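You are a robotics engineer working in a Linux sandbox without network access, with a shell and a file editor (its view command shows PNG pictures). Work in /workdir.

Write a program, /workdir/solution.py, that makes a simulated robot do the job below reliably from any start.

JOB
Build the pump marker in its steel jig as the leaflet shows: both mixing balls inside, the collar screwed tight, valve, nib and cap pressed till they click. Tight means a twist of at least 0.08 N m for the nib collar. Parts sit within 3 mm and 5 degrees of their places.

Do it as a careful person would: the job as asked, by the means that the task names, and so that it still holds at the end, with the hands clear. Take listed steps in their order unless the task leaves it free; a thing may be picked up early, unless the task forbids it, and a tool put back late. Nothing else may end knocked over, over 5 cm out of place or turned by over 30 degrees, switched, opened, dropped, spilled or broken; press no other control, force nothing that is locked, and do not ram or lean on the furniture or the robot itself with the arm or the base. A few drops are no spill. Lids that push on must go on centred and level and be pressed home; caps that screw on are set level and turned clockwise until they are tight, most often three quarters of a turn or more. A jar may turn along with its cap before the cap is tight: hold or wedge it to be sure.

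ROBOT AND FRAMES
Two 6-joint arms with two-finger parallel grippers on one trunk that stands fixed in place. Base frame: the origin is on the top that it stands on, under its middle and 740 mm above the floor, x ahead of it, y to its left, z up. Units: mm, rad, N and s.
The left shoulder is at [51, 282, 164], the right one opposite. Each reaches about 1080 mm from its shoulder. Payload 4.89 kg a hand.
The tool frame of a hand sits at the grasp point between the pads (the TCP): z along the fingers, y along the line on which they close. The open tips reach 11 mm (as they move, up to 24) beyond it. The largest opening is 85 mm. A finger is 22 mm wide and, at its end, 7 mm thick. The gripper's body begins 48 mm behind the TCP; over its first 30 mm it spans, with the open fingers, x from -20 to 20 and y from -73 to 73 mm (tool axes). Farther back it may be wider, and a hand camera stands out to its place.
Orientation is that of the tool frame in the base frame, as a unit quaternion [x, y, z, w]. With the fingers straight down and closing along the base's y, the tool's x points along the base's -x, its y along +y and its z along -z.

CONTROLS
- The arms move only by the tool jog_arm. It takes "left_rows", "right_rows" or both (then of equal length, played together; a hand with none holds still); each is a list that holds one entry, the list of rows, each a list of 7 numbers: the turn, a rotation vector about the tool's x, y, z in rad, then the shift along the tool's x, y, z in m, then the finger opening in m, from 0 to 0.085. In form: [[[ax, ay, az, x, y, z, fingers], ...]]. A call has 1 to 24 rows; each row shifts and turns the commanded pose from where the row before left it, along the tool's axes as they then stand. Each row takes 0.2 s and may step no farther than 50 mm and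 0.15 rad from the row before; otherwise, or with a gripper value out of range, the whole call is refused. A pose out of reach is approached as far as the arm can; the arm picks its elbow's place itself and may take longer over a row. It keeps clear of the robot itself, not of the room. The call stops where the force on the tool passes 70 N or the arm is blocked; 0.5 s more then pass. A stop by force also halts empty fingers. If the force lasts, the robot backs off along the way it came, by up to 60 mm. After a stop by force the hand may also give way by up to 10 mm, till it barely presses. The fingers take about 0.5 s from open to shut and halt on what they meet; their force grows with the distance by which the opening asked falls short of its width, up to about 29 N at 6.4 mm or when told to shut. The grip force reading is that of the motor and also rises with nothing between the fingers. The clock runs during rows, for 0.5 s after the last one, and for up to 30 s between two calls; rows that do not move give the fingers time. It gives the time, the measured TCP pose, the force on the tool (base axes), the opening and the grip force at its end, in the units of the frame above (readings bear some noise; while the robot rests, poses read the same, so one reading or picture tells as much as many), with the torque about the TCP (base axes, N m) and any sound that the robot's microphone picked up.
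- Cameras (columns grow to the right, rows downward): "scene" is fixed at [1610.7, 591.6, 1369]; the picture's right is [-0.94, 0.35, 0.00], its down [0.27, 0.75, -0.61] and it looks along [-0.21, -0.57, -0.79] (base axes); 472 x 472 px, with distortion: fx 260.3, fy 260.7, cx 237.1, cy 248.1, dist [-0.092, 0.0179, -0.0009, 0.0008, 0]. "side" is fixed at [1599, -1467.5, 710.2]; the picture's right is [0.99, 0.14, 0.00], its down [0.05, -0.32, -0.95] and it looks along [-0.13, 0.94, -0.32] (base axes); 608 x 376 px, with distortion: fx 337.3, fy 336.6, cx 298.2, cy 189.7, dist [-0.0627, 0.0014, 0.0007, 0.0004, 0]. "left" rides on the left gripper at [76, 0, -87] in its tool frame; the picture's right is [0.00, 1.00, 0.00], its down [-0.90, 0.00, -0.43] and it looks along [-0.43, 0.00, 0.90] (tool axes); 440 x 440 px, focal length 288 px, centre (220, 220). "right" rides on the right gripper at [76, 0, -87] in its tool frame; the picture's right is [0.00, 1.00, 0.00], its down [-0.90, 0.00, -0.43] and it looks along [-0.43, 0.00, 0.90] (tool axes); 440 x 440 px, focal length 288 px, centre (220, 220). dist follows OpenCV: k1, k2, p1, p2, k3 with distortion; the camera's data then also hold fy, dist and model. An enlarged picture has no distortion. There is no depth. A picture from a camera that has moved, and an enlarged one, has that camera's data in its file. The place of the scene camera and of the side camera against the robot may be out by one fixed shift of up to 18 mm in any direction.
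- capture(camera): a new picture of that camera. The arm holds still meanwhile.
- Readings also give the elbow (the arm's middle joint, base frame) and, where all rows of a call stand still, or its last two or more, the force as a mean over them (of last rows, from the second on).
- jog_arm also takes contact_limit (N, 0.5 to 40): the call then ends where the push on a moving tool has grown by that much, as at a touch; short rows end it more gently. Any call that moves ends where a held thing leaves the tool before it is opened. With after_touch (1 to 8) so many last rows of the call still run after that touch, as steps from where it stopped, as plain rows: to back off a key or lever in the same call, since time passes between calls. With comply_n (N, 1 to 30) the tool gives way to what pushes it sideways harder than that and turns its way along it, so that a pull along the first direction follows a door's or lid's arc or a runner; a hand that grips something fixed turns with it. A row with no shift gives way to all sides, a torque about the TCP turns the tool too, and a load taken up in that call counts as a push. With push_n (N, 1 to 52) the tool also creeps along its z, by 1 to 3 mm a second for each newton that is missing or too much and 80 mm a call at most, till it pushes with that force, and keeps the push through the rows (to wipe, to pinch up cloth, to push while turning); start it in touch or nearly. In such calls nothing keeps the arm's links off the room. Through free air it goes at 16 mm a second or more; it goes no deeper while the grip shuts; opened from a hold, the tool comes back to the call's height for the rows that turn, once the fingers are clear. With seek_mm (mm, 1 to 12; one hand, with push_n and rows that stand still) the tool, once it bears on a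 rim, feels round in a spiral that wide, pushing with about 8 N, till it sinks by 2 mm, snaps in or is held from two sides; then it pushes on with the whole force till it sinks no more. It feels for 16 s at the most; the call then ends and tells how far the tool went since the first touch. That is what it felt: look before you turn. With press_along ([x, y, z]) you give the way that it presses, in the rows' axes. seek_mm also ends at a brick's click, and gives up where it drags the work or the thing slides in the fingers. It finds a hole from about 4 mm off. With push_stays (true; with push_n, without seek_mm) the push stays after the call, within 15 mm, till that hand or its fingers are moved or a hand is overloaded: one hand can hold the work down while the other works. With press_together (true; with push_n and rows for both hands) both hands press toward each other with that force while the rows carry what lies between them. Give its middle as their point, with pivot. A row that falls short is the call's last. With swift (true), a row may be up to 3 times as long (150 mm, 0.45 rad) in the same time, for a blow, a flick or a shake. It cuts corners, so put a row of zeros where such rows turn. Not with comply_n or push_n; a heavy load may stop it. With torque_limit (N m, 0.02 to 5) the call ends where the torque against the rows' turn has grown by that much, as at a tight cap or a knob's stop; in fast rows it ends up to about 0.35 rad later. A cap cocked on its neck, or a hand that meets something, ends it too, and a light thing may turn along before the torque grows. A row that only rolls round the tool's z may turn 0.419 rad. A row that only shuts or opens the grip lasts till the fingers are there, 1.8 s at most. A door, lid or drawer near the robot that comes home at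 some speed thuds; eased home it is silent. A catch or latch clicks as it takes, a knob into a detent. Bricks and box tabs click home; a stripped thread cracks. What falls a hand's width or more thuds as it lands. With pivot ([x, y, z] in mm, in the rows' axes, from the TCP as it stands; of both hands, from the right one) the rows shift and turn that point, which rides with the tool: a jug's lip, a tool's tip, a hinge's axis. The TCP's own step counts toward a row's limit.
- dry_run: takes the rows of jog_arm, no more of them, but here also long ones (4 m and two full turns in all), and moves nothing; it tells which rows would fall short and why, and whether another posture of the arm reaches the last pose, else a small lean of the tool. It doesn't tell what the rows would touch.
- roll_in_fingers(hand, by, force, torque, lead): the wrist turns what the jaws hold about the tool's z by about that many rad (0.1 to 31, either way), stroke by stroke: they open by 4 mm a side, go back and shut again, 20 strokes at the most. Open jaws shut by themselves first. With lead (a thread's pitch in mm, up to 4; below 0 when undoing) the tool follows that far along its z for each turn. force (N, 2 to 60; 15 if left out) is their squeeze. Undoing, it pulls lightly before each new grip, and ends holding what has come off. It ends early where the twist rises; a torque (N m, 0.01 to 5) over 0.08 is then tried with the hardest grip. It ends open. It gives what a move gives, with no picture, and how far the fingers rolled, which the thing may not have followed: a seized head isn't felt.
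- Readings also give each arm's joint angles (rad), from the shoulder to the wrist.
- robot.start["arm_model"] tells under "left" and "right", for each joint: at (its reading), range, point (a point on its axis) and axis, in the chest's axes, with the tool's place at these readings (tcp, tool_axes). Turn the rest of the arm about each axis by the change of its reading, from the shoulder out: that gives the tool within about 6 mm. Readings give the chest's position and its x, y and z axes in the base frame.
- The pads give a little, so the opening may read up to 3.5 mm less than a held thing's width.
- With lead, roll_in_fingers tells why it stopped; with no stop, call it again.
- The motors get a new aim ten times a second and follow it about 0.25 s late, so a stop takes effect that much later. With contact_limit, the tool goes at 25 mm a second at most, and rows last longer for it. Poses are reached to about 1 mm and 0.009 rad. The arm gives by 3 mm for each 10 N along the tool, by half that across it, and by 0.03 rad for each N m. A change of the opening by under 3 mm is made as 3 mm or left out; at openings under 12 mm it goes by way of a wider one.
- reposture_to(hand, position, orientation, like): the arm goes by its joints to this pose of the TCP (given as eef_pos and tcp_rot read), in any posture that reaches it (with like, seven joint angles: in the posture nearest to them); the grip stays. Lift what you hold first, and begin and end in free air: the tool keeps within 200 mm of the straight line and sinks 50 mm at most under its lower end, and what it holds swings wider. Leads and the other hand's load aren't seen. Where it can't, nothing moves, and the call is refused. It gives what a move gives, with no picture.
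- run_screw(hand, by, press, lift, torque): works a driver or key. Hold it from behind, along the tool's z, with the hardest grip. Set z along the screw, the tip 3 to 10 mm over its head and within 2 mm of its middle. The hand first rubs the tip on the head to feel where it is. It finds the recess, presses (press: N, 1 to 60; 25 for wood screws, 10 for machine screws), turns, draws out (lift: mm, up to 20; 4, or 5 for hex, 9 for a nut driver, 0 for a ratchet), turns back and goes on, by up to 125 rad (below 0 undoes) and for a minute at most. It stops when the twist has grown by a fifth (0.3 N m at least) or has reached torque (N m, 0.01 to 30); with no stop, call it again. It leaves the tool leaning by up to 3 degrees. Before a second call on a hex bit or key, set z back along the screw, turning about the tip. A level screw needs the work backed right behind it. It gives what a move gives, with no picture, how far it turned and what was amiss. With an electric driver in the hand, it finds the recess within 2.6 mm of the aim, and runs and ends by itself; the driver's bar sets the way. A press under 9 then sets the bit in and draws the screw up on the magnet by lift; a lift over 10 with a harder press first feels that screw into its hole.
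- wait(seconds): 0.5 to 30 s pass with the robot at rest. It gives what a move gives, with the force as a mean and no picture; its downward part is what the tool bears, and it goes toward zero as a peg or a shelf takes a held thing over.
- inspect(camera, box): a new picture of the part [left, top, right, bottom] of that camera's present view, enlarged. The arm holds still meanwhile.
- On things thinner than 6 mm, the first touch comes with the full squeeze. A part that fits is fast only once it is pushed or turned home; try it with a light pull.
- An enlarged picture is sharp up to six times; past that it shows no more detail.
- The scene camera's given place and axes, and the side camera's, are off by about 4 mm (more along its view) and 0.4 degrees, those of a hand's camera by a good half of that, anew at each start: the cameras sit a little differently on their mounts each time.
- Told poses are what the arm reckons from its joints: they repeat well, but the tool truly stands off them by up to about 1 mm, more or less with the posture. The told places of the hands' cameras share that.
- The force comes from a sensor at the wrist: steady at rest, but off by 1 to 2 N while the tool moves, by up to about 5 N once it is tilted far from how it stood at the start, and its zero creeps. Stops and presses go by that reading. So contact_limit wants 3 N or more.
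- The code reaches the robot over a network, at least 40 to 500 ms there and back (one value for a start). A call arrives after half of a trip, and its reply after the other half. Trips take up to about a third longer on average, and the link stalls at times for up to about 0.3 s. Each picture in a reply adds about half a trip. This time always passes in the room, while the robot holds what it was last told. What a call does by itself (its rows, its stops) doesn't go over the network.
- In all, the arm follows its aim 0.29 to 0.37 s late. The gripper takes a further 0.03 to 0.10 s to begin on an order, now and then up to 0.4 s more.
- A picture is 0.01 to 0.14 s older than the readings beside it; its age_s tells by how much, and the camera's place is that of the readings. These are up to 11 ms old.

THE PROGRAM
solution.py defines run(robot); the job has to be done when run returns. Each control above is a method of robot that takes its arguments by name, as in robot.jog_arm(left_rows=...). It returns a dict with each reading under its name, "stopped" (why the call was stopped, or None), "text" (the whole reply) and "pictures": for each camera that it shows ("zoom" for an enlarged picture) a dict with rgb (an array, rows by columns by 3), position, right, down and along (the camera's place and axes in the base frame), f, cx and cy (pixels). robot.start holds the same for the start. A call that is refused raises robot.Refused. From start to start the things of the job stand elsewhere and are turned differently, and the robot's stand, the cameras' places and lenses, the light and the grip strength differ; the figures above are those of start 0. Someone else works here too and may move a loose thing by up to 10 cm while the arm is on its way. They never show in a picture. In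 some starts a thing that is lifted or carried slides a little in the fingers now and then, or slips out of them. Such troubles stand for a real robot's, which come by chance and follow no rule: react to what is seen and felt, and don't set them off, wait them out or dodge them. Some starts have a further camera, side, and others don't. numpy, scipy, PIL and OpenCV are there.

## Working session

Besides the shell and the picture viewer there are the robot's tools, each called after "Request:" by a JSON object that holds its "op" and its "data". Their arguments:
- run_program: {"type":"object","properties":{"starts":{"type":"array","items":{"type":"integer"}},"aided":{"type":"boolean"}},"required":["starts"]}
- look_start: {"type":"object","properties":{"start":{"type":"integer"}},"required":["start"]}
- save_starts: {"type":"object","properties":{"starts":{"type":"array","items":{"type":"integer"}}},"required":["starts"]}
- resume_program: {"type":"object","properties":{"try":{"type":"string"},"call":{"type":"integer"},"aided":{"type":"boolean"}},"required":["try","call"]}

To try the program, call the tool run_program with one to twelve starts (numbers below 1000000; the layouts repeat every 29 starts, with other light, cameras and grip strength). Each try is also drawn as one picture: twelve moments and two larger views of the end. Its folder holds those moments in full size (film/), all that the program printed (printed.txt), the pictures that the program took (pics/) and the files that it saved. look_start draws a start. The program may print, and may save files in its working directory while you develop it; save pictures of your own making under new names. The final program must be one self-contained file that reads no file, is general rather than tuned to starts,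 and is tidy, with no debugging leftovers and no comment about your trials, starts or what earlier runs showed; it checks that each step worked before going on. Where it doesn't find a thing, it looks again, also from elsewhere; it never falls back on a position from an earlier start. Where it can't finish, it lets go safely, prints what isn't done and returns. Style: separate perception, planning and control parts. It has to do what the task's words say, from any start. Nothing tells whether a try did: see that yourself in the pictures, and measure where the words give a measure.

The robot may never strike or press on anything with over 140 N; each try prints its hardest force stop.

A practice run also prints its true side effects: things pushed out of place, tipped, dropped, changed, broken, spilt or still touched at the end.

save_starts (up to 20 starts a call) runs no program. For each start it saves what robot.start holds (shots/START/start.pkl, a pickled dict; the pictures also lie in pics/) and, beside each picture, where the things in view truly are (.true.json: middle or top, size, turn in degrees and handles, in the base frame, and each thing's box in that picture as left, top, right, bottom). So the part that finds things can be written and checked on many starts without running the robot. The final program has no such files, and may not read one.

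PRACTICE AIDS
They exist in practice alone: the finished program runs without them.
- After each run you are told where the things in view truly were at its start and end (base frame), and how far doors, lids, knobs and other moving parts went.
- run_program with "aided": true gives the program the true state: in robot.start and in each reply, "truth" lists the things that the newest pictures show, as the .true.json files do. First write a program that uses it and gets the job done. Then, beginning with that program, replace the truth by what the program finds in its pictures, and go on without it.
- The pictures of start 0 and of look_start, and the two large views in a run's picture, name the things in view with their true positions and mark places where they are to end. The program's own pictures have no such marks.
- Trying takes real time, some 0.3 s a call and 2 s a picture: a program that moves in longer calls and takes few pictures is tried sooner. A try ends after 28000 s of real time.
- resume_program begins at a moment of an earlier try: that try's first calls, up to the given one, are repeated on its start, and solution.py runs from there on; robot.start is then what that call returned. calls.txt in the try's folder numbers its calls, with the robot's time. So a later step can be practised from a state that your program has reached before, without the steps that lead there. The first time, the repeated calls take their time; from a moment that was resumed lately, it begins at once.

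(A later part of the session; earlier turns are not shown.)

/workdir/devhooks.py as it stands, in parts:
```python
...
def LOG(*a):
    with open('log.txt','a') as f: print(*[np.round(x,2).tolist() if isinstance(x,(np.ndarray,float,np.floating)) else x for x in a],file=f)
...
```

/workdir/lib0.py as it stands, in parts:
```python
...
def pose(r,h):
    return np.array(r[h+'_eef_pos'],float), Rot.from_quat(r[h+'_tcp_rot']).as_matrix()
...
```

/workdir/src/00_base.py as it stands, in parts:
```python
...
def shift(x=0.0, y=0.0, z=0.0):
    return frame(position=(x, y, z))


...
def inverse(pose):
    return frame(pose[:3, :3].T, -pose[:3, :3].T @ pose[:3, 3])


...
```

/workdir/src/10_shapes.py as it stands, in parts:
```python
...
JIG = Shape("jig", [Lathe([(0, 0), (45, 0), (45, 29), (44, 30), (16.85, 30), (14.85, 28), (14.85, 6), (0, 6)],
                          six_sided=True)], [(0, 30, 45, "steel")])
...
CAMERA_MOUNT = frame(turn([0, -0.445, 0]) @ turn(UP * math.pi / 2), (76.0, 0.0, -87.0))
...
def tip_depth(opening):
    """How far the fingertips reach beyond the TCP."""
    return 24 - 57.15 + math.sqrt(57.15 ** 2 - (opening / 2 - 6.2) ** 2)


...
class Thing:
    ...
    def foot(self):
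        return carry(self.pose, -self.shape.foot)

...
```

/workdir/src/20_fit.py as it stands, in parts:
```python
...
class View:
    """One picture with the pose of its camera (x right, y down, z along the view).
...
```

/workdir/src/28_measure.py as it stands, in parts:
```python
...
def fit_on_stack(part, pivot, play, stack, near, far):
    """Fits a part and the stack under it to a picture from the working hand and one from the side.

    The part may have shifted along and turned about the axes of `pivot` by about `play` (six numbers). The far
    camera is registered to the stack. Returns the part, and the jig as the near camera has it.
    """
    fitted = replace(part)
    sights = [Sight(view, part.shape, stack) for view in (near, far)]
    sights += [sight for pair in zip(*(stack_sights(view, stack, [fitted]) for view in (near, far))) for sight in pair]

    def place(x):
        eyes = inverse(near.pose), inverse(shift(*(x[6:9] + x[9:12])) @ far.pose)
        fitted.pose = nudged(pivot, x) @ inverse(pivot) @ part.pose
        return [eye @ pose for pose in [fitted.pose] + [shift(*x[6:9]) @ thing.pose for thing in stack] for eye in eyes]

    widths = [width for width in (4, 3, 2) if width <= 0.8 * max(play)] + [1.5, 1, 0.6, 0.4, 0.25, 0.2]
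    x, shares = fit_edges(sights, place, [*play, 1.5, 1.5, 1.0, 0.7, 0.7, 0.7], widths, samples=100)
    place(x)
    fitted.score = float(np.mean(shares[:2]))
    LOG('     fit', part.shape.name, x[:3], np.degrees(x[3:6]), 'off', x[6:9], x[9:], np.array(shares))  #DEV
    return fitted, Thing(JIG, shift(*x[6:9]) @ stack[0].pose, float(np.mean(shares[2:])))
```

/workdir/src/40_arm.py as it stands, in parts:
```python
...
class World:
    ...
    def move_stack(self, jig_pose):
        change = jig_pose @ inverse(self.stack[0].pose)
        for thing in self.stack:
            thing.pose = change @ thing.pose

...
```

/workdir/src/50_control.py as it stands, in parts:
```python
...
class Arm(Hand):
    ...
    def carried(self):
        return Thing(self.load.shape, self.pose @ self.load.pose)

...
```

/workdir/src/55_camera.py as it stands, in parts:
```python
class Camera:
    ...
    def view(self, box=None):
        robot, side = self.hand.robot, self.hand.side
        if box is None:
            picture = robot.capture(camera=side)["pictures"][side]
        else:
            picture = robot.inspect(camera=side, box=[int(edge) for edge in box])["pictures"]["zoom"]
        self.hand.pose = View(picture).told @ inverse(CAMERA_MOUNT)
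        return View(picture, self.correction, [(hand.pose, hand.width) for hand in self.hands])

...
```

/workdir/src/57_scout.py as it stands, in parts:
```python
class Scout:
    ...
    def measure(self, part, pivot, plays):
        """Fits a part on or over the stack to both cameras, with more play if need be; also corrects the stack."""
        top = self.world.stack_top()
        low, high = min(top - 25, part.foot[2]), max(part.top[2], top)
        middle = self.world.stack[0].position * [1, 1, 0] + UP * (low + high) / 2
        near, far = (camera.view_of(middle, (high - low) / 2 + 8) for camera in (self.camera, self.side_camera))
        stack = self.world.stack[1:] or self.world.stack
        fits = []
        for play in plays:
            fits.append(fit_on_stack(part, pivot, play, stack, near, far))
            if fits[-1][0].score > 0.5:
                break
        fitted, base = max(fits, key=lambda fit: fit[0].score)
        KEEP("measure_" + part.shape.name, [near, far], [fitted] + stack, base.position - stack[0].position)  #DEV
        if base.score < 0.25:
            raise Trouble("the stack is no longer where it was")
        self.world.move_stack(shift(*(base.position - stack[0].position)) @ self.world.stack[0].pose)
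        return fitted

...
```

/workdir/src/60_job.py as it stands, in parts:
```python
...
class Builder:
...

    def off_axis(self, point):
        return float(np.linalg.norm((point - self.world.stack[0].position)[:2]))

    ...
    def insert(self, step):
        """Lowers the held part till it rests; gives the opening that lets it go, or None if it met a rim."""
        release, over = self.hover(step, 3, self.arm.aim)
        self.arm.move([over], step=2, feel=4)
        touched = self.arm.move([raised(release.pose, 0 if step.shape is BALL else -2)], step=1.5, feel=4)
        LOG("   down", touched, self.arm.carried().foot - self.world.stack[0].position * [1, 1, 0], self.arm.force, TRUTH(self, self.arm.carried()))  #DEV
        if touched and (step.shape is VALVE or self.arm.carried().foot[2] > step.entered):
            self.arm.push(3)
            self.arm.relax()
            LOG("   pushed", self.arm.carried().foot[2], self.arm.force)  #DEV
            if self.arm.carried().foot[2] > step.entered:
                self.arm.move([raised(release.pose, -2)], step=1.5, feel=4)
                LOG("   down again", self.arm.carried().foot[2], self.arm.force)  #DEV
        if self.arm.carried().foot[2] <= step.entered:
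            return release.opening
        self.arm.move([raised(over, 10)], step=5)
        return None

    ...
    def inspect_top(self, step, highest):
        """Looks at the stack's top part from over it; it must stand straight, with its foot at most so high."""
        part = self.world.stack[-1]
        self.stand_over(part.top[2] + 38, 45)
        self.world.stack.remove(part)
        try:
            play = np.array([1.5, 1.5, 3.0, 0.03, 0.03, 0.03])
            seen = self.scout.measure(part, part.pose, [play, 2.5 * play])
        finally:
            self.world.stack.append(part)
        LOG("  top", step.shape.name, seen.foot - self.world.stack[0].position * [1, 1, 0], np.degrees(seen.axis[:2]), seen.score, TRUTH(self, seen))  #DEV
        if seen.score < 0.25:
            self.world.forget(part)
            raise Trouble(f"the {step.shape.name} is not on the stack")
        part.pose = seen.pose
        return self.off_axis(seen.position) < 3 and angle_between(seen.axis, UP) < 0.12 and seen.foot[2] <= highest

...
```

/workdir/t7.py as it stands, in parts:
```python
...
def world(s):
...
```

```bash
    def seat(self, step, foot):
        self.world.stack[-1].pose = raised(self.goal(step).pose, foot - step.rest)

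    def press(self, step):
        """Presses the stack's top part with the shut fingertips till it clicks."""
        arm, part = self.arm, self.world.stack[-1]
        arm.grip(0)
        above, zero = arm.aim, arm.force[2]
        onto = frame(above[:3, :3], part.top + UP * tip_depth(0))
        arm.move([raised(onto, 5)], step=5, feel=4)
        if not arm.move([raised(onto, -6)], step=1.5, feel=4):
            arm.move([above])
            raise Trouble(f"the fingertips did not meet the {step.shape.name}")
        while "snap" not in arm.heard and arm.force[2] - zero < HARDEST_PRESS and apart(arm.aim, onto)[0] < 45:
            arm.push(1.5)
            LOG("    press", arm.pose[2, 3] - tip_depth(0), arm.force[2] - zero)  #DEV
        arm.push(1.5)
        foot = arm.pose[2, 3] - tip_depth(0) - step.shape.length - self.world.stack[0].foot[2]
        LOG("  pressed", foot, step.home, arm.heard, arm.force[2] - zero)  #DEV
        arm.move([above], step=10)
        if foot > step.home + (2.5 if "snap" in arm.heard else 0.7):
            raise Trouble(f"the {step.shape.name} did not click home")

    def screw(self, step):
        """Screws the stack's top part on by its neck and tries the twist."""
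        arm, part = self.arm, self.world.stack[-1]
        low, _, radius = part.shape.holds[-1]
        above = arm.aim
        round_it = frame(above[:3, :3], part.foot + UP * (low + 5 + tip_depth(2 * radius)))
        if arm.move([frame(above[:3, :3], round_it[:3, 3] + 28 * UP), round_it], step=5, feel=5):
            raise Trouble(f"the fingers did not get round the {step.shape.name}")
        turned, tight = 0.0, False
        while not tight and turned < 25:
            rolled, resisted = arm.roll(6.0, THREAD_PITCH, 0.12)
            turned += max(rolled, 1.0)
            LOG("   rolled", rolled, resisted, arm.pose[:3, 3], arm.force, arm.torque)  #DEV
            if resisted:
                arm.grip(0)
                tight = arm.twist(TIGHT_TWIST)
                arm.relax()
                arm.grip(2 * radius + 12)
        arm.grip(45)
        arm.move([raised(arm.aim, 45)], step=10)
        self.seat(step, step.home + 1)
        if not (self.inspect_top(step, step.home + 2.5) and tight):
            raise Trouble(f"the {step.shape.name} is not screwed tight")

    def drop_ball(self, step):
        self.fetch(step)
        self.place(step)
        LOG("  ball", self.arm.heard)  #DEV
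        DEV_BORE(self)  #DEV
        if "thud" not in self.arm.heard:
            raise Trouble("the ball was not heard to land")

    def mount(self, step):
        if self.world.stack[-1].shape is not step.shape:
            self.fetch(step)
            part = self.place(step)
            self.world.things.append(part)
            self.world.stack.append(part)
            self.seat(step, min(part.foot[2], step.rest + 1))
        else:
            self.scout.watch_stack()
        if not self.inspect_top(step, step.entered):
            self.world.stack.pop()
            raise Trouble(f"the {step.shape.name} sits askew")
        if step.fixing:
            getattr(self, step.fixing)(step)
        self.seat(step, step.home)

    def free_hand(self):
        """Puts down what the hand holds and gets clear of the things."""
        if self.arm.load is not None:
            with contextlib.suppress(Trouble):
                self.lay_down(self.way_to_set_down())
        self.arm.withdraw()

    def persist(self, action, *arguments):
        """Tries an action again and again till it works."""
        for attempts_left in reversed(range(ATTEMPTS)):
            try:
                return action(*arguments)
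            except Trouble as trouble:
                LOG("TROUBLE", str(trouble), TRUTH(self))  #DEV
                self.free_hand()
                if not attempts_left:
                    raise

    def build(self, steps):
        """Does the steps in their order, and takes each one that is done off the list."""
        self.persist(self.scout.begin, [step.shape for step in steps])
        while steps:
            LOG("STEP", steps[0].words, self.arm.reply["time"], NOW())  #DEV
            self.persist(self.drop_ball if steps[0].shape is BALL else self.mount, steps[0])
            if steps[0].shape is BALL:
                self.scout.wanted.remove(BALL)
            steps.pop(0)


def run(robot):
    builder, steps = Builder(robot), list(STEPS)
    try:
        builder.build(steps)
    except (Trouble, robot.Refused) as trouble:
        print(f"Stopped, because {trouble}. Not done: {', '.join(step.words for step in steps)}.")
    else:
        print("The marker is built.")
    builder.free_hand()
    LOG("END", builder.arm.reply["time"], NOW())  #DEV
E
cat > devhooks.py <<'E'


import pickle, time, os
_T0=time.time()
def NOW(): return round(time.time()-_T0)
def LOG(*a):
    with open('log.txt','a') as f: print(*[np.round(x,2).tolist() if isinstance(x,(np.ndarray,float,np.floating)) else x for x in a],file=f)
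def draw(view,shape,pose,hidden=(),im=None,col=(255,255,0)):
    im=view.rgb.copy() if im is None else im
    _,px,_=Sight(view,shape,hidden).outline(inverse(view.pose)@pose,max(0.8,4*(inverse(view.pose)@pose)[2,3]/view.f))
    for u in px: cv2.circle(im,(int(u[0]*16),int(u[1]*16)),10,col,-1,cv2.LINE_AA,4)
    return im
_N=[0]
def KEEP(name,views,things,off=None):
    ims=[]
    for i,v in enumerate(views):
        im=v.rgb.copy(); P=[t.pose for t in things]
        if off is not None: P=[P[0]]+[shift(*off)@p for p in P[1:]] if i==0 else [shift(*-off)@P[0]]+P[1:]
        T=[Thing(t.shape,p) for t,p in zip(things,P)]
        for k,t in enumerate(T): im=draw(v,t.shape,t.pose,[o for o in T if o is not t],im,(0,255,255) if k else (255,255,0))
        ims.append(im)
    _N[0]+=1
    if ims:
        cv2.imwrite('k%03d_%s.jpg'%(_N[0],name),np.hstack(ims)[...,::-1])
        pickle.dump(([(cv2.imencode('.png',v.rgb)[1],v.told,v.pose,v.f,v.centre,v.hands) for v in views],[(t.shape.name,t.pose) for t in things]),open('k%03d.pkl'%_N[0],'wb'))
    LOG('      k%03d'%_N[0])
def TRUTH(b,part=None):
    T=b.arm.reply.get('truth')
    if not T: return ''
    if part is None: return [(t['name'].split()[-1],t['centre'],t['tilt']) for t in T]
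    return [(t['centre'],t['tilt'],'est',part.position.round(1).tolist()) for t in T if t['name'].split()[-1]==part.shape.name]
def DEV_BORE(b):
    top=b.world.stack[-1].top
    if b.scout.visit(viewpoint(top,170,-0.7,0.0)): KEEP('bore',[b.scout.camera.view_of(top,14)],[])
E
cat > build.py <<'E'
import glob,sys
text=''.join(open(p).read() for p in sorted(glob.glob('/workdir/src/*.py')))
if len(sys.argv)>1: text+=''.join(open(p).read() for p in sys.argv[1:])
else: text=''.join(l for l in text.splitlines(True) if '#DEV' not in l)
open('/workdir/solution.py','w').write(text)
E
sed -i 's/^import collections$/import collections\nimport contextlib/' src/00_base.py
python3 - <<'E'
p='/workdir/src/22_search.py'; s=open(p).read()
s=s.replace('''    best = max(fits, key=lambda fit: fit.score)
    rivals''','''    if not fits:
        return replace(thing, score=0.0), 0.0
    best = max(fits, key=lambda fit: fit.score)
    rivals''')
s=s.replace("fits = sorted((refit(fit, views, others, 0.8, 120) for fit in [best] + rivals), key=lambda fit: -fit.score)","fits = sorted((refit(fit, views, others, 0.8, 120) or fit for fit in [best] + rivals), key=lambda fit: -fit.score)")
open(p,'w').write(s)
E
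python3 build.py devhooks.py && python3 -c "import solution" && echo ok; python3 -m pyflakes solution.py 2>&1 | head
```

```text
ok
python3.13: No module named pyflakes
```

```bash
cd /workdir && python3 - <<'E'
p='src/28_measure.py'; s=open(p).read()
s=s.replace("camera is registered to the stack. Returns the part, and the jig as the near camera has it.","camera is registered to the stack. Returns the part, how far the stack stands off its known place as the\n    near camera has it, and the share of edges borne out on the stack's plainest thing.")
s=s.replace("return fitted, Thing(JIG, shift(*x[6:9]) @ stack[0].pose, float(np.mean(shares[2:])))","return fitted, x[6:9], np.reshape(shares[2:], (-1, 2)).mean(axis=1).max()")
open(p,'w').write(s)
p='src/57_scout.py'; s=open(p).read()
s=s.replace("fitted, base = max(fits","fitted, offset, share = max(fits").replace("[fitted] + stack, base.position - stack[0].position)","[fitted] + stack, offset)")
s=s.replace("if base.score < 0.25:","if share < 0.25:")
s=s.replace("        self.world.move_stack(shift(*(base.position - stack[0].position)) @ self.world.stack[0].pose)\n","        self.world.move_stack(shift(*offset) @ self.world.stack[0].pose)\n        self.side_camera.correction = inverse(far.told) @ shift(*offset) @ far.pose\n")
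open(p,'w').write(s)
p='src/60_job.py'; s=open(p).read()
s=s.replace('''    def off_axis(self, point):''','''    def height(self, point):
        return point[2] - self.world.stack[0].foot[2]

    def off_axis(self, point):''')
s=s.replace("self.arm.carried().foot[2] > step.entered","self.height(self.arm.carried().foot) > step.entered").replace("self.arm.carried().foot[2] <= step.entered","self.height(self.arm.carried().foot) <= step.entered")
s=s.replace("seen.foot[2] <= highest","self.height(seen.foot) <= highest").replace("min(part.foot[2], step.rest + 1)","min(self.height(part.foot), step.rest + 1)")
s=s.replace("foot = arm.pose[2, 3] - tip_depth(0) - step.shape.length - self.world.stack[0].foot[2]","foot = self.height(arm.pose[:3, 3]) - tip_depth(0) - step.shape.length")
open(p,'w').write(s)
p='src/55_camera.py'; s=open(p).read()
s=s.replace("        self.hand.pose = View(picture).told","        if box is None: LOG('      D', (inverse(self.hand.pose @ CAMERA_MOUNT) @ View(picture).told)[:3, 3])  #DEV\n        self.hand.pose = View(picture).told")
open(p,'w').write(s)
E
python3 build.py devhooks.py && python3 -c "import solution" && echo ok
```

```text
ok
```

Request:
{"op": "run_program", "data": {"starts": [0], "aided": true}}

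```text
start 0: the program ran to its end; ended at 900 s after 511 calls; force stops 0; side effects: none; picture: runs/033_start0/film.png
truly, at the start (base frame, mm): steel marker jig middle [483.0, -121.0, 15.0], turned -45.0 degrees; marker barrel middle [493.0, 222.0, 58.0], turned 8.0 degrees; mixing ball middle [407.0, 201.0, 14.0], turned -125.0 degrees; mixing ball middle [487.0, 60.0, 14.0], turned -26.0 degrees; pump valve middle [465.0, 108.0, 19.0], turned 4.0 degrees; nib collar middle [388.0, 111.0, 23.0], turned -36.0 degrees; felt nib middle [513.0, 145.0, 16.0], turned 20.0 degrees; pump marker cap middle [400.0, 14.0, 16.0], turned -35.0 degrees; marker parts board middle [456.0, 140.0, 8.0], turned 89.0 degrees
truly, at the end (base frame, mm): steel marker jig middle [483.0, -121.0, 15.0], turned -45.0 degrees; marker barrel middle [483.0, -121.0, 56.0], turned -47.0 degrees; nib collar middle [483.0, -121.0, 114.0], turned 150.0 degrees; felt nib middle [483.0, -121.0, 138.0], turned 38.0 degrees; pump marker cap middle [397.0, 15.0, 15.0], turned -35.0 degrees; pump marker leaflet middle [200.0, -62.0, 133.0], turned 97.0 degrees; marker parts board middle [455.0, 141.0, 8.0], turned 89.0 degrees
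  return _methods._mean(a, axis=axis, dtype=dtype,
  ret = ret.dtype.type(ret / rcount)
Stopped, because the jig is not to be seen. Not done: nib pressed in, cap pressed on.
```

```bash
cd /workdir/runs/033_start0 && grep -v "^      k\|    press\|    twist" log.txt | cut -c1-260 | head -230
```

```text
      D [-0.18, 0.82, 0.44]
 survey 9 [('board', [454.0, 139.0, 0.0], 0.85), ('leaflet', [294.0, -50.0, 0.0], 0.94), ('jig', [482.0, -121.0, 15.0], 0.0), ('barrel', [492.0, 222.0, 55.0], 0.4), ('cap', [398.0, 14.0, 12.0], 0.54), ('valve', [464.0, 108.0, 16.0], 0.54), ('collar', [387.0, 1
 calib 6 [-0.05, 1.2, -2.79] [-0.45, 1.8, -1.39] [482.01, -120.4, 15.0] 0.55
 survey 9 [('board', [454.0, 140.0, 0.0], 0.86), ('leaflet', [294.0, -52.0, 0.0], 0.93), ('jig', [482.0, -120.0, 15.0], 0.0), ('barrel', [492.0, 223.0, 58.0], 0.38), ('cap', [399.0, 14.0, 16.0], 0.53), ('valve', [464.0, 108.0, 19.0], 0.52), ('collar', [387.0, 
STEP barrel in the jig 45.0 52
 close barrel 3 [492.09, 222.87, 57.54] -> [492.57, 222.63, 57.46] [0.0, -0.0, 1.0] 0.6 0.6
  take barrel [492.59, 222.5, 93.63] [-0.0, 0.0, -1.0] [-0.99, 0.12, 0.0] 28.3 46.3
   track [0.22, -0.24, 0.0] 0.58 0.6
   track [-0.25, -0.15, 0.0] 0.55 0.6
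   track [0.08, -0.17, 0.0] 0.56 0.6
  watch [-4.24, 1.15, 3.48] 0.09 0.63
     fit barrel [-0.71, -0.31, 0.37] [0.14, 0.71, 0.02] off [0.13, -0.36, -0.97] [0.04, -0.07, -0.08] [0.6, 0.63, 0.47, 0.53]
   line [-0.28, -0.02] [0.29, -0.26] [([483.0, -121.0, 102.0], 0, 'est', [482.1, -121.0, 101.1])]
     fit barrel [0.5, -0.11, 0.16] [-0.03, -0.0, 0.21] off [0.36, 0.23, 0.25] [0.06, -0.01, -0.15] [0.64, 0.65, 0.51, 0.55]
   line [0.37, 0.19] [-0.14, -0.1] [([483.0, -121.0, 85.0], 0, 'est', [482.8, -120.4, 84.5])]
    ! stopped in row 20 (left hand): the force on the tool changed by as much as was asked; the commanded pose now lies on the row's line, as far along as the tool got [] [482.2, -120.0, 91.6] [-0.3, -0.1, 0.8] 26.8
   down True [0.34, -0.24, 5.66] [-0.3, -0.1, 0.8] [([483.0, -121.0, 56.0], 0, 'est', [482.8, -120.7, 55.2])]
     fit barrel [0.05, 0.44, -0.06] [0.38, 0.12, -0.15] off [-0.45, 0.15, 0.23] [0.06, 0.18, -0.28] [0.49, 0.56, 0.55, 0.53]
  top barrel [0.19, 0.58, 5.59] [0.22, -0.34] 0.52 [([483.0, -121.0, 56.0], 0, 'est', [482.4, -120.1, 55.1])]
STEP first ball in the barrel 98.7 99
 close ball 3 [405.53, 199.05, 14.0] -> [406.03, 201.14, 13.64] [0.0, -0.0, 1.0] 0.61 0.61
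  take ball [406.03, 201.14, 35.0] [-0.0, 0.0, -1.0] [-0.97, 0.26, 0.0] 12.0 30.0
   track [-0.22, 0.41, 0.0] 0.64 0.61
   track [0.4, -0.63, 0.0] 0.67 0.61
   track [-0.14, 0.23, 0.0] 0.57 0.61
  watch [0.14, -0.18, -0.01] 0.02 0.52
     fit ball [-1.55, 0.33, 2.03] [-0.13, -0.25, -0.05] off [0.21, 0.54, 1.37] [-0.43, -0.32, 0.31] [0.74, 0.72, 0.49, 0.46]
   line [-0.21, -2.1] [0.02, 0.22] [([482.0, -121.0, 133.0], 1, 'est', [482.1, -121.9, 131.2]), ([487.0, 60.0, 14.0], 0, 'est', [482.1, -121.9, 131.2])]
     fit ball [1.17, -0.2, -0.62] [0.1, 0.14, 0.14] off [-0.52, -0.01, 0.6] [-0.16, -0.1, -0.1] [0.76, 0.0, 0.57, 0.51]
     fit ball [1.23, -0.2, -0.71] [0.1, 0.19, 0.14] off [0.09, -0.54, 3.26] [-0.16, -0.1, -0.1] [0.76, 0.0, 0.38, 0.51]
   line [-1.62, 0.57] [0.14, 0.16] [([481.0, -120.0, 121.0], 1, 'est', [480.7, -119.8, 119.3]), ([487.0, 60.0, 14.0], 0, 'est', [480.7, -119.8, 119.3])]
     fit ball [0.6, -0.26, 0.09] [0.12, 0.08, 0.12] off [-0.2, 0.22, 0.84] [-0.25, -0.1, -0.09] [0.77, 0.0, 0.38, 0.52]
     fit ball [0.61, -0.26, 0.07] [0.12, 0.1, 0.12] off [0.43, -0.42, 2.74] [-0.25, -0.1, -0.09] [0.77, 0.0, 0.3, 0.52]
   line [-0.98, 0.66] [0.2, 0.2] [([482.0, -120.0, 122.0], 1, 'est', [481.8, -120.1, 120.6]), ([487.0, 60.0, 14.0], 0, 'est', [481.8, -120.1, 120.6])]
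     fit ball [0.17, -0.1, 0.79] [0.04, 0.05, 0.05] off [-0.17, 0.57, 1.67] [-0.24, -0.1, -0.07] [0.76, 0.0, 0.36, 0.52]
     fit ball [0.15, -0.1, 0.82] [0.04, 0.06, 0.05] off [0.4, 0.16, 3.46] [-0.24, -0.1, -0.07] [0.76, 0.0, 0.28, 0.52]
   line [-0.44, 0.08] [0.16, 0.24] [([482.0, -120.0, 125.0], 1, 'est', [482.2, -120.1, 123.2]), ([487.0, 60.0, 14.0], 0, 'est', [482.2, -120.1, 123.2])]
   down False [-0.01, -0.24, 111.51] [-0.7, 0.4, -0.8] [([482.0, -120.0, 119.0], 0, 'est', [482.6, -120.5, 117.5]), ([487.0, 60.0, 14.0], 0, 'est', [482.6, -120.5, 117.5])]
    ! None ['heard: thud'] [481.5, -119.5, 139.0] [-0.8, 0.0, -0.7] 30.5
  ball heard: thud
STEP second ball in the barrel 151.3 150
 close ball 3 [486.35, 57.7, 14.0] -> [485.91, 60.47, 13.98] [-0.0, -0.0, 1.0] 0.53 0.53
  take ball [485.91, 60.47, 35.0] [0.0, 0.0, -1.0] [-0.71, -0.71, -0.0] 12.0 30.0
   track [-0.05, 0.32, 0.0] 0.53 0.53
   track [0.21, -0.16, 0.0] 0.7 0.53
   track [0.37, -0.21, 0.0] 0.89 0.53
  watch [-0.01, 0.04, 0.16] 0.02 0.53
     fit ball [-0.91, -0.05, 2.1] [0.02, -0.12, -0.0] off [-0.44, 0.26, -6.91] [-0.48, -0.39, 0.37] [0.73, 0.0, 0.46, 0.47]
     fit ball [-0.96, -0.05, 2.18] [0.02, -0.18, -0.0] off [-0.31, 0.15, -7.5] [-0.48, -0.39, 0.37] [0.73, 0.0, 0.48, 0.47]
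   line [1.07, -0.96] [-0.04, 0.13] [([482.0, -120.0, 16.0], 2, 'est', [483.2, -120.9, 139.4]), ([483.0, -120.0, 142.0], 1, 'est', [483.2, -120.9, 139.4])]
     fit ball [1.18, -0.06, -0.98] [0.04, 0.18, 0.02] off [-0.14, 0.05, 0.07] [-0.27, -0.16, -0.05] [0.77, 0.0, 0.57, 0.5]
     fit ball [1.22, -0.06, -1.06] [0.04, 0.26, 0.02] off [0.52, -0.54, 2.66] [-0.27, -0.16, -0.05] [0.77, 0.0, 0.36, 0.5]
   line [-1.41, 1.74] [0.15, 0.08] [([482.0, -120.0, 16.0], 2, 'est', [481.3, -118.8, 120.2]), ([482.0, -118.0, 121.0], 1, 'est', [481.3, -118.8, 120.2])]
     fit ball [0.21, 0.06, 0.42] [-0.03, 0.03, -0.01] off [-0.3, 0.37, 0.82] [-0.29, -0.16, -0.01] [0.75, 0.0, 0.39, 0.51]
     fit ball [0.2, 0.06, 0.42] [-0.03, 0.04, -0.01] off [-0.33, 0.4, 0.86] [-0.29, -0.16, -0.01] [0.75, 0.0, 0.39, 0.51]
   line [0.44, -0.25] [0.23, 0.09] [([482.0, -120.0, 16.0], 2, 'est', [482.8, -120.4, 120.7]), ([483.0, -120.0, 122.0], 1, 'est', [482.8, -120.4, 120.7])]
   down False [0.44, 0.05, 107.43] [-0.4, 0.7, 0.1] [([482.0, -120.0, 16.0], 2, 'est', [482.8, -120.1, 113.4]), ([482.0, -119.0, 115.0], 1, 'est', [482.8, -120.1, 113.4])]
    ! None ['heard: thud'] [482.5, -119.9, 135.9] [-0.2, 0.3, 0.2] 30.5
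  ball heard: thud
STEP valve pressed in 205.1 202
 close valve 3 [463.84, 108.46, 19.21] -> [463.44, 108.79, 18.99] [-0.0, 0.01, 1.0] 0.55 0.17
  take valve [463.42, 108.98, 48.05] [0.0, -0.01, -1.0] [-0.97, 0.26, -0.0] 14.9 32.9
   track [-0.07, 0.12, 0.0] 0.68 0.55
   track [0.12, -0.3, 0.0] 0.61 0.55
   track [0.07, -0.0, 0.0] 0.63 0.55
  watch [-0.05, -0.01, -0.03] 0.03 0.53
     fit valve [0.27, 0.06, -0.09] [-1.77, 0.26, 0.01] off [-0.1, 0.11, -4.69] [-0.29, 0.37, -0.4] [0.59, 0.67, 0.41, 0.42]
   line [0.53, 0.46] [-1.18, -1.52] [([483.0, -121.0, 143.0], 0, 'est', [482.6, -119.8, 143.1])]
     fit valve [0.91, 0.27, -0.67] [-0.92, -0.71, -0.03] off [-0.24, 0.07, 0.96] [-0.2, 0.17, -0.19] [0.59, 0.54, 0.49, 0.49]
   line [-0.01, 0.44] [-0.96, -0.09] [([483.0, -121.0, 122.0], 2, 'est', [481.8, -119.5, 123.1])]
    ! stopped in row 7 (left hand): the force on the tool changed by as much as was asked; the commanded pose now lies on the row's line, as far along as the tool got [] [483.1, -119.1, 141.4] [-0.7, 0.2, 0.2] 14.8
   down True [0.39, 0.22, 102.68] [-0.7, 0.2, 0.2] [([483.0, -121.0, 113.0], 2, 'est', [482.4, -119.7, 113.9])]
   pushed 102.28 [-0.5, 0.8, -0.3]
     fit valve [-0.02, -0.09, -0.47] [-1.25, 2.37, -0.0] off [-0.45, -0.22, -0.42] [0.56, 1.41, -1.59] [0.7, 0.56, 0.55, 0.47]
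  top valve [0.08, -0.23, 101.82] [1.95, 1.83] 0.63 [([483.0, -121.0, 113.0], 3, 'est', [482.0, -120.0, 113.0])]
    ! stopped in row 7 (left hand): the force on the tool changed by as much as was asked; the commanded pose now lies on the row's line, as far along as the tool got [] [481.9, -119.6, 147.3] [0.2, 0.3, -0.3] 0.0
    ! None ['heard: snap'] [482.5, -119.4, 139.4] [-1.7, -0.3, 9.9] 0.0
  pressed 91.71 92.8 heard: snap 12.8
STEP collar screwed tight 276.7 279
 close collar 3 [386.79, 111.52, 23.17] -> [386.29, 111.55, 23.07] [0.98, 0.11, -0.17] 0.55 0.38
  take collar [387.2, 111.65, 34.47] [-0.81, -0.09, -0.58] [-0.58, -0.06, 0.81] 31.7 49.7
   track [0.71, 0.06, 0.0] 0.52 0.55
   track [-0.09, -0.06, 0.0] 0.52 0.55
   track [-0.02, 0.05, 0.0] 0.6 0.55
  watch [0.38, 0.17, 0.24] 0.35 0.39
     fit collar [-0.48, 0.09, -0.33] [-0.29, 0.06, 1.14] off [0.53, -0.5, -1.04] [-0.04, 0.58, -0.53] [0.31, 0.53, 0.44, 0.48, 0.35, 0.61]
     fit collar [-0.74, 0.03, 0.09] [-0.29, 0.08, 1.16] off [0.85, -0.8, -1.24] [-0.05, 0.55, -0.5] [0.32, 0.53, 0.44, 0.48, 0.34, 0.61]
   line [-1.09, 0.89] [-0.57, -0.4] [([482.0, -120.0, 161.0], 1, 'est', [481.1, -120.2, 161.2])]
     fit collar [1.24, 0.34, -1.17] [0.02, -0.24, -0.26] off [-0.49, 0.78, 0.2] [-0.54, -0.69, 1.06] [0.32, 0.52, 0.41, 0.47, 0.4, 0.73]
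     fit collar [1.25, 0.35, -1.19] [0.02, -0.25, -0.26] off [-0.51, 0.8, 0.21] [-0.54, -0.69, 1.07] [0.32, 0.52, 0.41, 0.48, 0.4, 0.73]
   line [-0.28, 0.92] [0.02, 0.2] [([482.0, -120.0, 144.0], 0, 'est', [481.6, -119.2, 143.9])]
     fit collar [0.63, -0.05, -0.18] [0.01, 0.03, -0.06] off [0.04, -0.02, 0.03] [-0.58, -0.82, 1.17] [0.31, 0.53, 0.44, 0.46, 0.39, 0.78]
     fit collar [0.72, -0.02, -0.3] [0.01, 0.03, -0.03] off [-0.06, 0.07, 0.08] [-0.58, -0.81, 1.16] [0.32, 0.52, 0.44, 0.46, 0.39, 0.78]
   line [-0.23, 0.99] [-0.01, 0.22] [([482.0, -120.0, 144.0], 0, 'est', [481.6, -119.0, 144.0])]
     fit collar [0.55, -0.15, -0.27] [0.02, 0.05, -0.07] off [-0.31, 0.05, 0.04] [-0.57, -0.89, 1.22] [0.32, 0.54, 0.45, 0.45, 0.42, 0.81]
     fit collar [0.57, -0.14, -0.28] [0.02, 0.05, -0.07] off [-0.32, 0.06, 0.05] [-0.57, -0.88, 1.21] [0.31, 0.54, 0.45, 0.45, 0.42, 0.8]
   line [-0.55, 0.07] [0.01, 0.26] [([482.0, -121.0, 144.0], 0, 'est', [481.0, -119.9, 143.9])]
    ! stopped in row 12 (left hand): the force on the tool changed by as much as was asked; the commanded pose now lies on the row's line, as far along as the tool got [] [472.9, -112.3, 124.4] [1.1, -0.2, 1.1] 31.2
   down True [-0.52, 0.45, 104.07] [1.1, -0.2, 1.1] [([482.0, -121.0, 127.0], 0, 'est', [481.0, -119.6, 126.6])]
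   pushed 101.07 [1.2, -1.0, 0.4]
     fit collar [0.63, -0.88, -1.62] [0.22, 0.25, 0.0] off [0.72, -0.4, -0.82] [-0.21, -0.77, 0.95] [0.57, 0.54, 0.56, 0.4, 0.0, 0.0]
  top collar [0.01, -0.23, 97.09] [0.3, -0.15] 0.55 [([483.0, -121.0, 120.0], 0, 'est', [482.4, -120.7, 119.6])]
   rolled 6.0 False [482.4, -120.7, 141.5] [-1.1, 0.1, -1.6] [-0.01, -0.15, 0.0]
   rolled 6.0 False [482.6, -121.4, 138.8] [-0.6, -0.2, -0.4] [0.06, -0.09, 0.0]
    ! the twist at the wrist rose to the torque asked for [] [482.5, -121.1, 139.0] [-0.5, 0.6, -1.1] 34.5
   rolled 0.35 True [482.5, -121.1, 139.0] [-0.5, 0.6, -1.1] [-0.08, -0.07, 0.0]
     fit collar [-0.11, -0.54, -0.7] [0.24, 0.32, -0.0] off [-0.05, -0.37, -0.56] [-0.14, -0.5, 1.37] [0.56, 0.55, 0.6, 0.56, 0.0, 0.0]
  top collar [-0.07, -0.13, 91.1] [0.37, -0.14] 0.56 [([483.0, -121.0, 114.0], 0, 'est', [482.3, -121.0, 113.6])]
STEP nib pressed in 433.4 474
 close nib 3 [511.84, 144.94, 17.81] -> [511.22, 146.78, 16.05] [-0.34, 0.94, -0.0] 0.7 0.2
  take nib [507.13, 158.15, 34.94] [0.0, -0.0, -1.0] [-0.34, 0.94, -0.0] 16 34
   track [0.1, -0.32, 0.0] 0.73 0.7
   track [-0.04, 0.01, 0.0] 0.71 0.7
   track [-0.13, -0.05, 0.0] 0.62 0.7
  watch [-0.23, -0.15, -0.84] 0.18 0.49
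     fit nib [-1.48, 0.28, 0.26] [-0.07, 1.61, -4.02] off [-0.5, 0.11, 0.16] [-0.46, -0.2, 0.27] [0.35, 0.58, 0.0, 0.3, 0.0, 0.0, 0.0, 0.52]
     fit nib [-1.59, 0.27, 0.51] [-0.08, 1.54, -4.13] off [-0.75, -0.06, 0.12] [-0.46, -0.21, 0.28] [0.38, 0.57, 0.0, 0.3, 0.0, 0.0, 0.0, 0.52]
   line [-1.85, 1.25] [3.54, -2.79] [([482.0, -121.0, 173.0], 1, 'est', [480.6, -120.4, 171.6])]
     fit nib [-0.68, 0.29, 0.88] [-0.07, -0.68, -0.29] off [-0.01, -0.27, -0.09] [-0.07, 0.92, -0.88] [0.34, 0.55, 0.0, 0.17, 0.0, 0.0, 0.0, 0.55]
     fit nib [-3.24, 0.35, 4.74] [-0.07, 0.4, 0.7] off [-2.55, 1.17, 0.83] [-0.04, 0.95, -0.91] [0.41, 0.46, 0.0, 0.18, 0.0, 0.0, 0.0, 0.54]
   line [-0.31, 0.22] [-0.5, -0.54] [([482.0, -121.0, 158.0], 4, 'est', [481.0, -121.1, 156.3])]
    ! stopped in row 13 (left hand): the force on the tool changed by as much as was asked; the commanded pose now lies on the row's line, as far along as the tool got [] [497.3, -110.6, 150.2] [1.4, -0.2, 0.7] 13.5
   down True [-0.22, 0.25, 120.82] [1.4, -0.2, 0.7] [([482.0, -121.0, 138.0], 4, 'est', [481.2, -120.9, 136.8])]
     fit nib [-0.25, 1.67, 4.2] [0.93, 1.95, 0.12] off [-0.37, 1.78, 4.15] [0.49, 2.35, -2.25] [0.6, 0.5, 0.53, 0.3, 0.18, 0.0, 0.55, 0.47]
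  top nib [-0.88, -0.15, 125.03] [2.08, -0.37] 0.55 [([483.0, -121.0, 138.0], 0, 'est', [480.8, -119.6, 141.0])]
    lag 2.56 0.01 [0.1, 0.4, 3.3]
    lag 2.23 0.01 [-0.3, 0.7, -1.5]
TROUBLE the fingertips did not meet the nib [('jig', [483.0, -121.0, 15.0], 0), ('barrel', [483.0, -121.0, 56.0], 0), ('ball', [484.0, -126.0, 16.0], 69), ('ball', [482.0, -116.0, 22.0], 99), ('valve', [483.0, -121.0, 104.0], 0), ('collar', [483.0, -121.0, 114
  watch [0.25, 11.75, 30.87] 4.34 0.15
      D [-0.34, 0.68, 0.55]
 survey 9 [('board', [454.0, 142.0, 0.0], 0.94), ('leaflet', [294.0, -52.0, 0.0], 0.92), ('jig', [481.0, -119.0, 18.0], 0.0), ('barrel', [481.0, -119.0, 58.0], 0.0), ('valve', [481.0, -119.0, 107.0], 0.0), ('collar', [481.0, -119.0, 117.0], 0.0), ('nib', [481.
 survey 15 [('board', [454.0, 142.0, 0.0], 0.94), ('leaflet', [293.0, -51.0, 0.0], 0.94), ('jig', [481.0, -119.0, 18.0], 0.0), ('barrel', [481.0, -119.0, 58.0], 0.0), ('valve', [481.0, -119.0, 107.0], 0.0), ('collar', [481.0, -119.0, 117.0], 0.0), ('nib', [481
 survey 23 [('board', [454.0, 142.0, 0.0], 0.94), ('leaflet', [293.0, -51.0, 0.0], 0.93), ('jig', [481.0, -119.0, 18.0], 0.0), ('barrel', [481.0, -119.0, 58.0], 0.0), ('valve', [481.0, -119.0, 107.0], 0.0), ('collar', [481.0, -119.0, 117.0], 0.0), ('nib', [481
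TROUBLE the jig is not to be seen [('jig', [483.0, -121.0, 15.0], 0), ('barrel', [483.0, -121.0, 56.0], 0), ('collar', [483.0, -121.0, 114.0], 0), ('nib', [483.0, -121.0, 138.0], 0), ('cap', [397.0, 15.0, 15.0], 90), ('leaflet', [200.0, -62.0, 133.0], 0), ('bo
  watch [0.66, 11.77, 30.52] 4.86 0.14
      D [0.14, 0.6, 0.5]
 survey 9 [('board', [453.0, 142.0, 0.0], 0.94), ('leaflet', [293.0, -52.0, 0.0], 0.92), ('jig', [481.0, -119.0, 18.0], 0.0), ('barrel', [481.0, -119.0, 58.0], 0.0), ('valve', [481.0, -119.0, 107.0], 0.0), ('collar', [481.0, -119.0, 117.0], 0.0), ('nib', [481.
 survey 15 [('board', [454.0, 142.0, 0.0], 0.93), ('leaflet', [293.0, -50.0, 0.0], 0.93), ('jig', [481.0, -119.0, 18.0], 0.0), ('barrel', [481.0, -119.0, 58.0], 0.0), ('valve', [481.0, -119.0, 107.0], 0.0), ('collar', [481.0, -119.0, 117.0], 0.0), ('nib', [481
 survey 23 [('board', [454.0, 142.0, 0.0], 0.93), ('leaflet', [293.0, -51.0, 0.0], 0.93), ('jig', [481.0, -119.0, 18.0], 0.0), ('barrel', [481.0, -119.0, 58.0], 0.0), ('valve', [481.0, -119.0, 107.0], 0.0), ('collar', [481.0, -119.0, 117.0], 0.0), ('nib', [481
TROUBLE the jig is not to be seen [('jig', [483.0, -121.0, 15.0], 0), ('barrel', [483.0, -121.0, 56.0], 0), ('collar', [483.0, -121.0, 114.0], 0), ('nib', [483.0, -121.0, 138.0], 0), ('cap', [397.0, 15.0, 15.0], 90), ('leaflet', [200.0, -62.0, 133.0], 0), ('bo
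  watch [0.56, 11.55, 30.17] 4.87 0.13
      D [-0.72, 0.71, 0.51]
 survey 9 [('board', [454.0, 142.0, 0.0], 0.94), ('leaflet', [294.0, -52.0, 0.0], 0.92), ('jig', [481.0, -119.0, 18.0], 0.0), ('barrel', [481.0, -119.0, 58.0], 0.0), ('valve', [481.0, -119.0, 107.0], 0.0), ('collar', [481.0, -119.0, 117.0], 0.0), ('nib', [481.
 survey 15 [('board', [454.0, 142.0, 0.0], 0.94), ('leaflet', [294.0, -50.0, 0.0], 0.94), ('jig', [481.0, -119.0, 18.0], 0.0), ('barrel', [481.0, -119.0, 58.0], 0.0), ('valve', [481.0, -119.0, 107.0], 0.0), ('collar', [481.0, -119.0, 117.0], 0.0), ('nib', [481
 survey 23 [('board', [454.0, 142.0, 0.0], 0.94), ('leaflet', [293.0, -51.0, 0.0], 0.93), ('jig', [481.0, -119.0, 18.0], 0.0), ('barrel', [481.0, -119.0, 58.0], 0.0), ('valve', [481.0, -119.0, 107.0], 0.0), ('collar', [481.0, -119.0, 117.0], 0.0), ('nib', [481
TROUBLE the jig is not to be seen [('jig', [483.0, -121.0, 15.0], 0), ('barrel', [483.0, -121.0, 56.0], 0), ('collar', [483.0, -121.0, 114.0], 0), ('nib', [483.0, -121.0, 138.0], 0), ('cap', [397.0, 15.0, 15.0], 90), ('leaflet', [200.0, -62.0, 133.0], 0), ('bo
  watch [0.85, 11.65, 30.44] 5.16 0.13
      D [-0.78, 0.87, 0.74]
 survey 9 [('board', [454.0, 142.0, 0.0], 0.94), ('leaflet', [294.0, -51.0, 0.0], 0.92), ('jig', [481.0, -119.0, 18.0], 0.0), ('barrel', [481.0, -119.0, 58.0], 0.0), ('valve', [481.0, -119.0, 107.0], 0.0), ('collar', [481.0, -119.0, 117.0], 0.0), ('nib', [481.
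 survey 15 [('board', [454.0, 142.0, 0.0], 0.94), ('leaflet', [294.0, -50.0, 0.0], 0.94), ('jig', [481.0, -119.0, 18.0], 0.0), ('barrel', [481.0, -119.0, 58.0], 0.0), ('valve', [481.0, -119.0, 107.0], 0.0), ('collar', [481.0, -119.0, 117.0], 0.0), ('nib', [481
 survey 23 [('board', [454.0, 142.0, 0.0], 0.94), ('leaflet', [293.0, -51.0, 0.0], 0.93), ('jig', [481.0, -119.0, 18.0], 0.0), ('barrel', [481.0, -119.0, 58.0], 0.0), ('valve', [481.0, -119.0, 107.0], 0.0), ('collar', [481.0, -119.0, 117.0], 0.0), ('nib', [481
TROUBLE the jig is not to be seen [('jig', [483.0, -121.0, 15.0], 0), ('barrel', [483.0, -121.0, 56.0], 0), ('collar', [483.0, -121.0, 114.0], 0), ('nib', [483.0, -121.0, 138.0], 0), ('cap', [397.0, 15.0, 15.0], 90), ('leaflet', [200.0, -62.0, 133.0], 0), ('bo
  watch [0.34, 11.53, 30.16] 4.66 0.13
      D [-0.25, 0.62, 0.24]
 survey 9 [('board', [454.0, 142.0, 0.0], 0.94), ('leaflet', [294.0, -52.0, 0.0], 0.91), ('jig', [481.0, -119.0, 18.0], 0.0), ('barrel', [481.0, -119.0, 58.0], 0.0), ('valve', [481.0, -119.0, 107.0], 0.0), ('collar', [481.0, -119.0, 117.0], 0.0), ('nib', [481.
 survey 15 [('board', [454.0, 142.0, 0.0], 0.94), ('leaflet', [294.0, -50.0, 0.0], 0.93), ('jig', [481.0, -119.0, 18.0], 0.0), ('barrel', [481.0, -119.0, 58.0], 0.0), ('valve', [481.0, -119.0, 107.0], 0.0), ('collar', [481.0, -119.0, 117.0], 0.0), ('nib', [481
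 survey 23 [('board', [454.0, 142.0, 0.0], 0.94), ('leaflet', [294.0, -50.0, 0.0], 0.92), ('jig', [481.0, -119.0, 18.0], 0.0), ('barrel', [481.0, -119.0, 58.0], 0.0), ('valve', [481.0, -119.0, 107.0], 0.0), ('collar', [481.0, -119.0, 117.0], 0.0), ('nib', [481
TROUBLE the jig is not to be seen [('jig', [483.0, -121.0, 15.0], 0), ('barrel', [483.0, -121.0, 56.0], 0), ('collar', [483.0, -121.0, 114.0], 0), ('nib', [483.0, -121.0, 138.0], 0), ('cap', [397.0, 15.0, 15.0], 90), ('leaflet', [200.0, -62.0, 133.0], 0), ('bo
  watch [0.52, 11.11, 28.8] 5.06 0.13
      D [-0.57, 0.79, 0.48]
 survey 9 [('board', [454.0, 142.0, 0.0], 0.95), ('leaflet', [294.0, -52.0, 0.0], 0.92), ('jig', [481.0, -119.0, 18.0], 0.0), ('barrel', [481.0, -119.0, 58.0], 0.0), ('valve', [481.0, -119.0, 107.0], 0.0), ('collar', [481.0, -119.0, 117.0], 0.0), ('nib', [481.
 survey 15 [('board', [454.0, 142.0, 0.0], 0.94), ('leaflet', [294.0, -50.0, 0.0], 0.94), ('jig', [481.0, -119.0, 18.0], 0.0), ('barrel', [481.0, -119.0, 58.0], 0.0), ('valve', [481.0, -119.0, 107.0], 0.0), ('collar', [481.0, -119.0, 117.0], 0.0), ('nib', [481
 survey 23 [('board', [454.0, 142.0, 0.0], 0.94), ('leaflet', [293.0, -51.0, 0.0], 0.93), ('jig', [481.0, -119.0, 18.0], 0.0), ('barrel', [481.0, -119.0, 58.0], 0.0), ('valve', [481.0, -119.0, 107.0], 0.0), ('collar', [481.0, -119.0, 117.0], 0.0), ('nib', [481
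TROUBLE the jig is not to be seen [('jig', [483.0, -121.0, 15.0], 0), ('barrel', [483.0, -121.0, 56.0], 0), ('collar', [483.0, -121.0, 114.0], 0), ('nib', [483.0, -121.0, 138.0], 0), ('cap', [397.0, 15.0, 15.0], 90), ('leaflet', [200.0, -62.0, 133.0], 0), ('bo
END 899.1 947
```

```bash
cd /workdir/runs/033_start0 && ls k*.jpg | tr '\n' ' ' | cut -c1-1800; python3 - <<'E'
import cv2,glob,numpy as np
b=[cv2.imread(f) for f in sorted(glob.glob('k*bore.jpg'))]
n=[cv2.imread(f) for f in sorted(glob.glob('k*measure_nib.jpg'))]
c=[cv2.imread(f) for f in sorted(glob.glob('k*measure_collar.jpg'))]
im=np.vstack([np.hstack([np.hstack(b[:2]),c[1]]),np.hstack([n[0],n[2]])])
cv2.imwrite('/workdir/v/a.png',im)
E
```

```text
k001_close_barrel.jpg k002_track_barrel.jpg k003_track_barrel.jpg k004_track_barrel.jpg k005_measure_barrel.jpg k006_measure_barrel.jpg k007_measure_barrel.jpg k008_close_ball.jpg k009_track_ball.jpg k010_track_ball.jpg k011_track_ball.jpg k012_measure_ball.jpg k013_measure_ball.jpg k014_measure_ball.jpg k015_measure_ball.jpg k016_bore.jpg k017_close_ball.jpg k018_track_ball.jpg k019_track_ball.jpg k020_track_ball.jpg k021_measure_ball.jpg k022_measure_ball.jpg k023_measure_ball.jpg k024_bore.jpg k025_close_valve.jpg k026_track_valve.jpg k027_track_valve.jpg k028_track_valve.jpg k029_measure_valve.jpg k030_measure_valve.jpg k031_measure_valve.jpg k032_close_collar.jpg k033_track_collar.jpg k034_track_collar.jpg k035_track_collar.jpg k036_measure_collar.jpg k037_measure_collar.jpg k038_measure_collar.jpg k039_measure_collar.jpg k040_measure_collar.jpg k041_measure_collar.jpg k042_close_nib.jpg k043_track_nib.jpg k044_track_nib.jpg k045_track_nib.jpg k046_measure_nib.jpg k047_measure_nib.jpg k048_measure_nib.jpg 
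```

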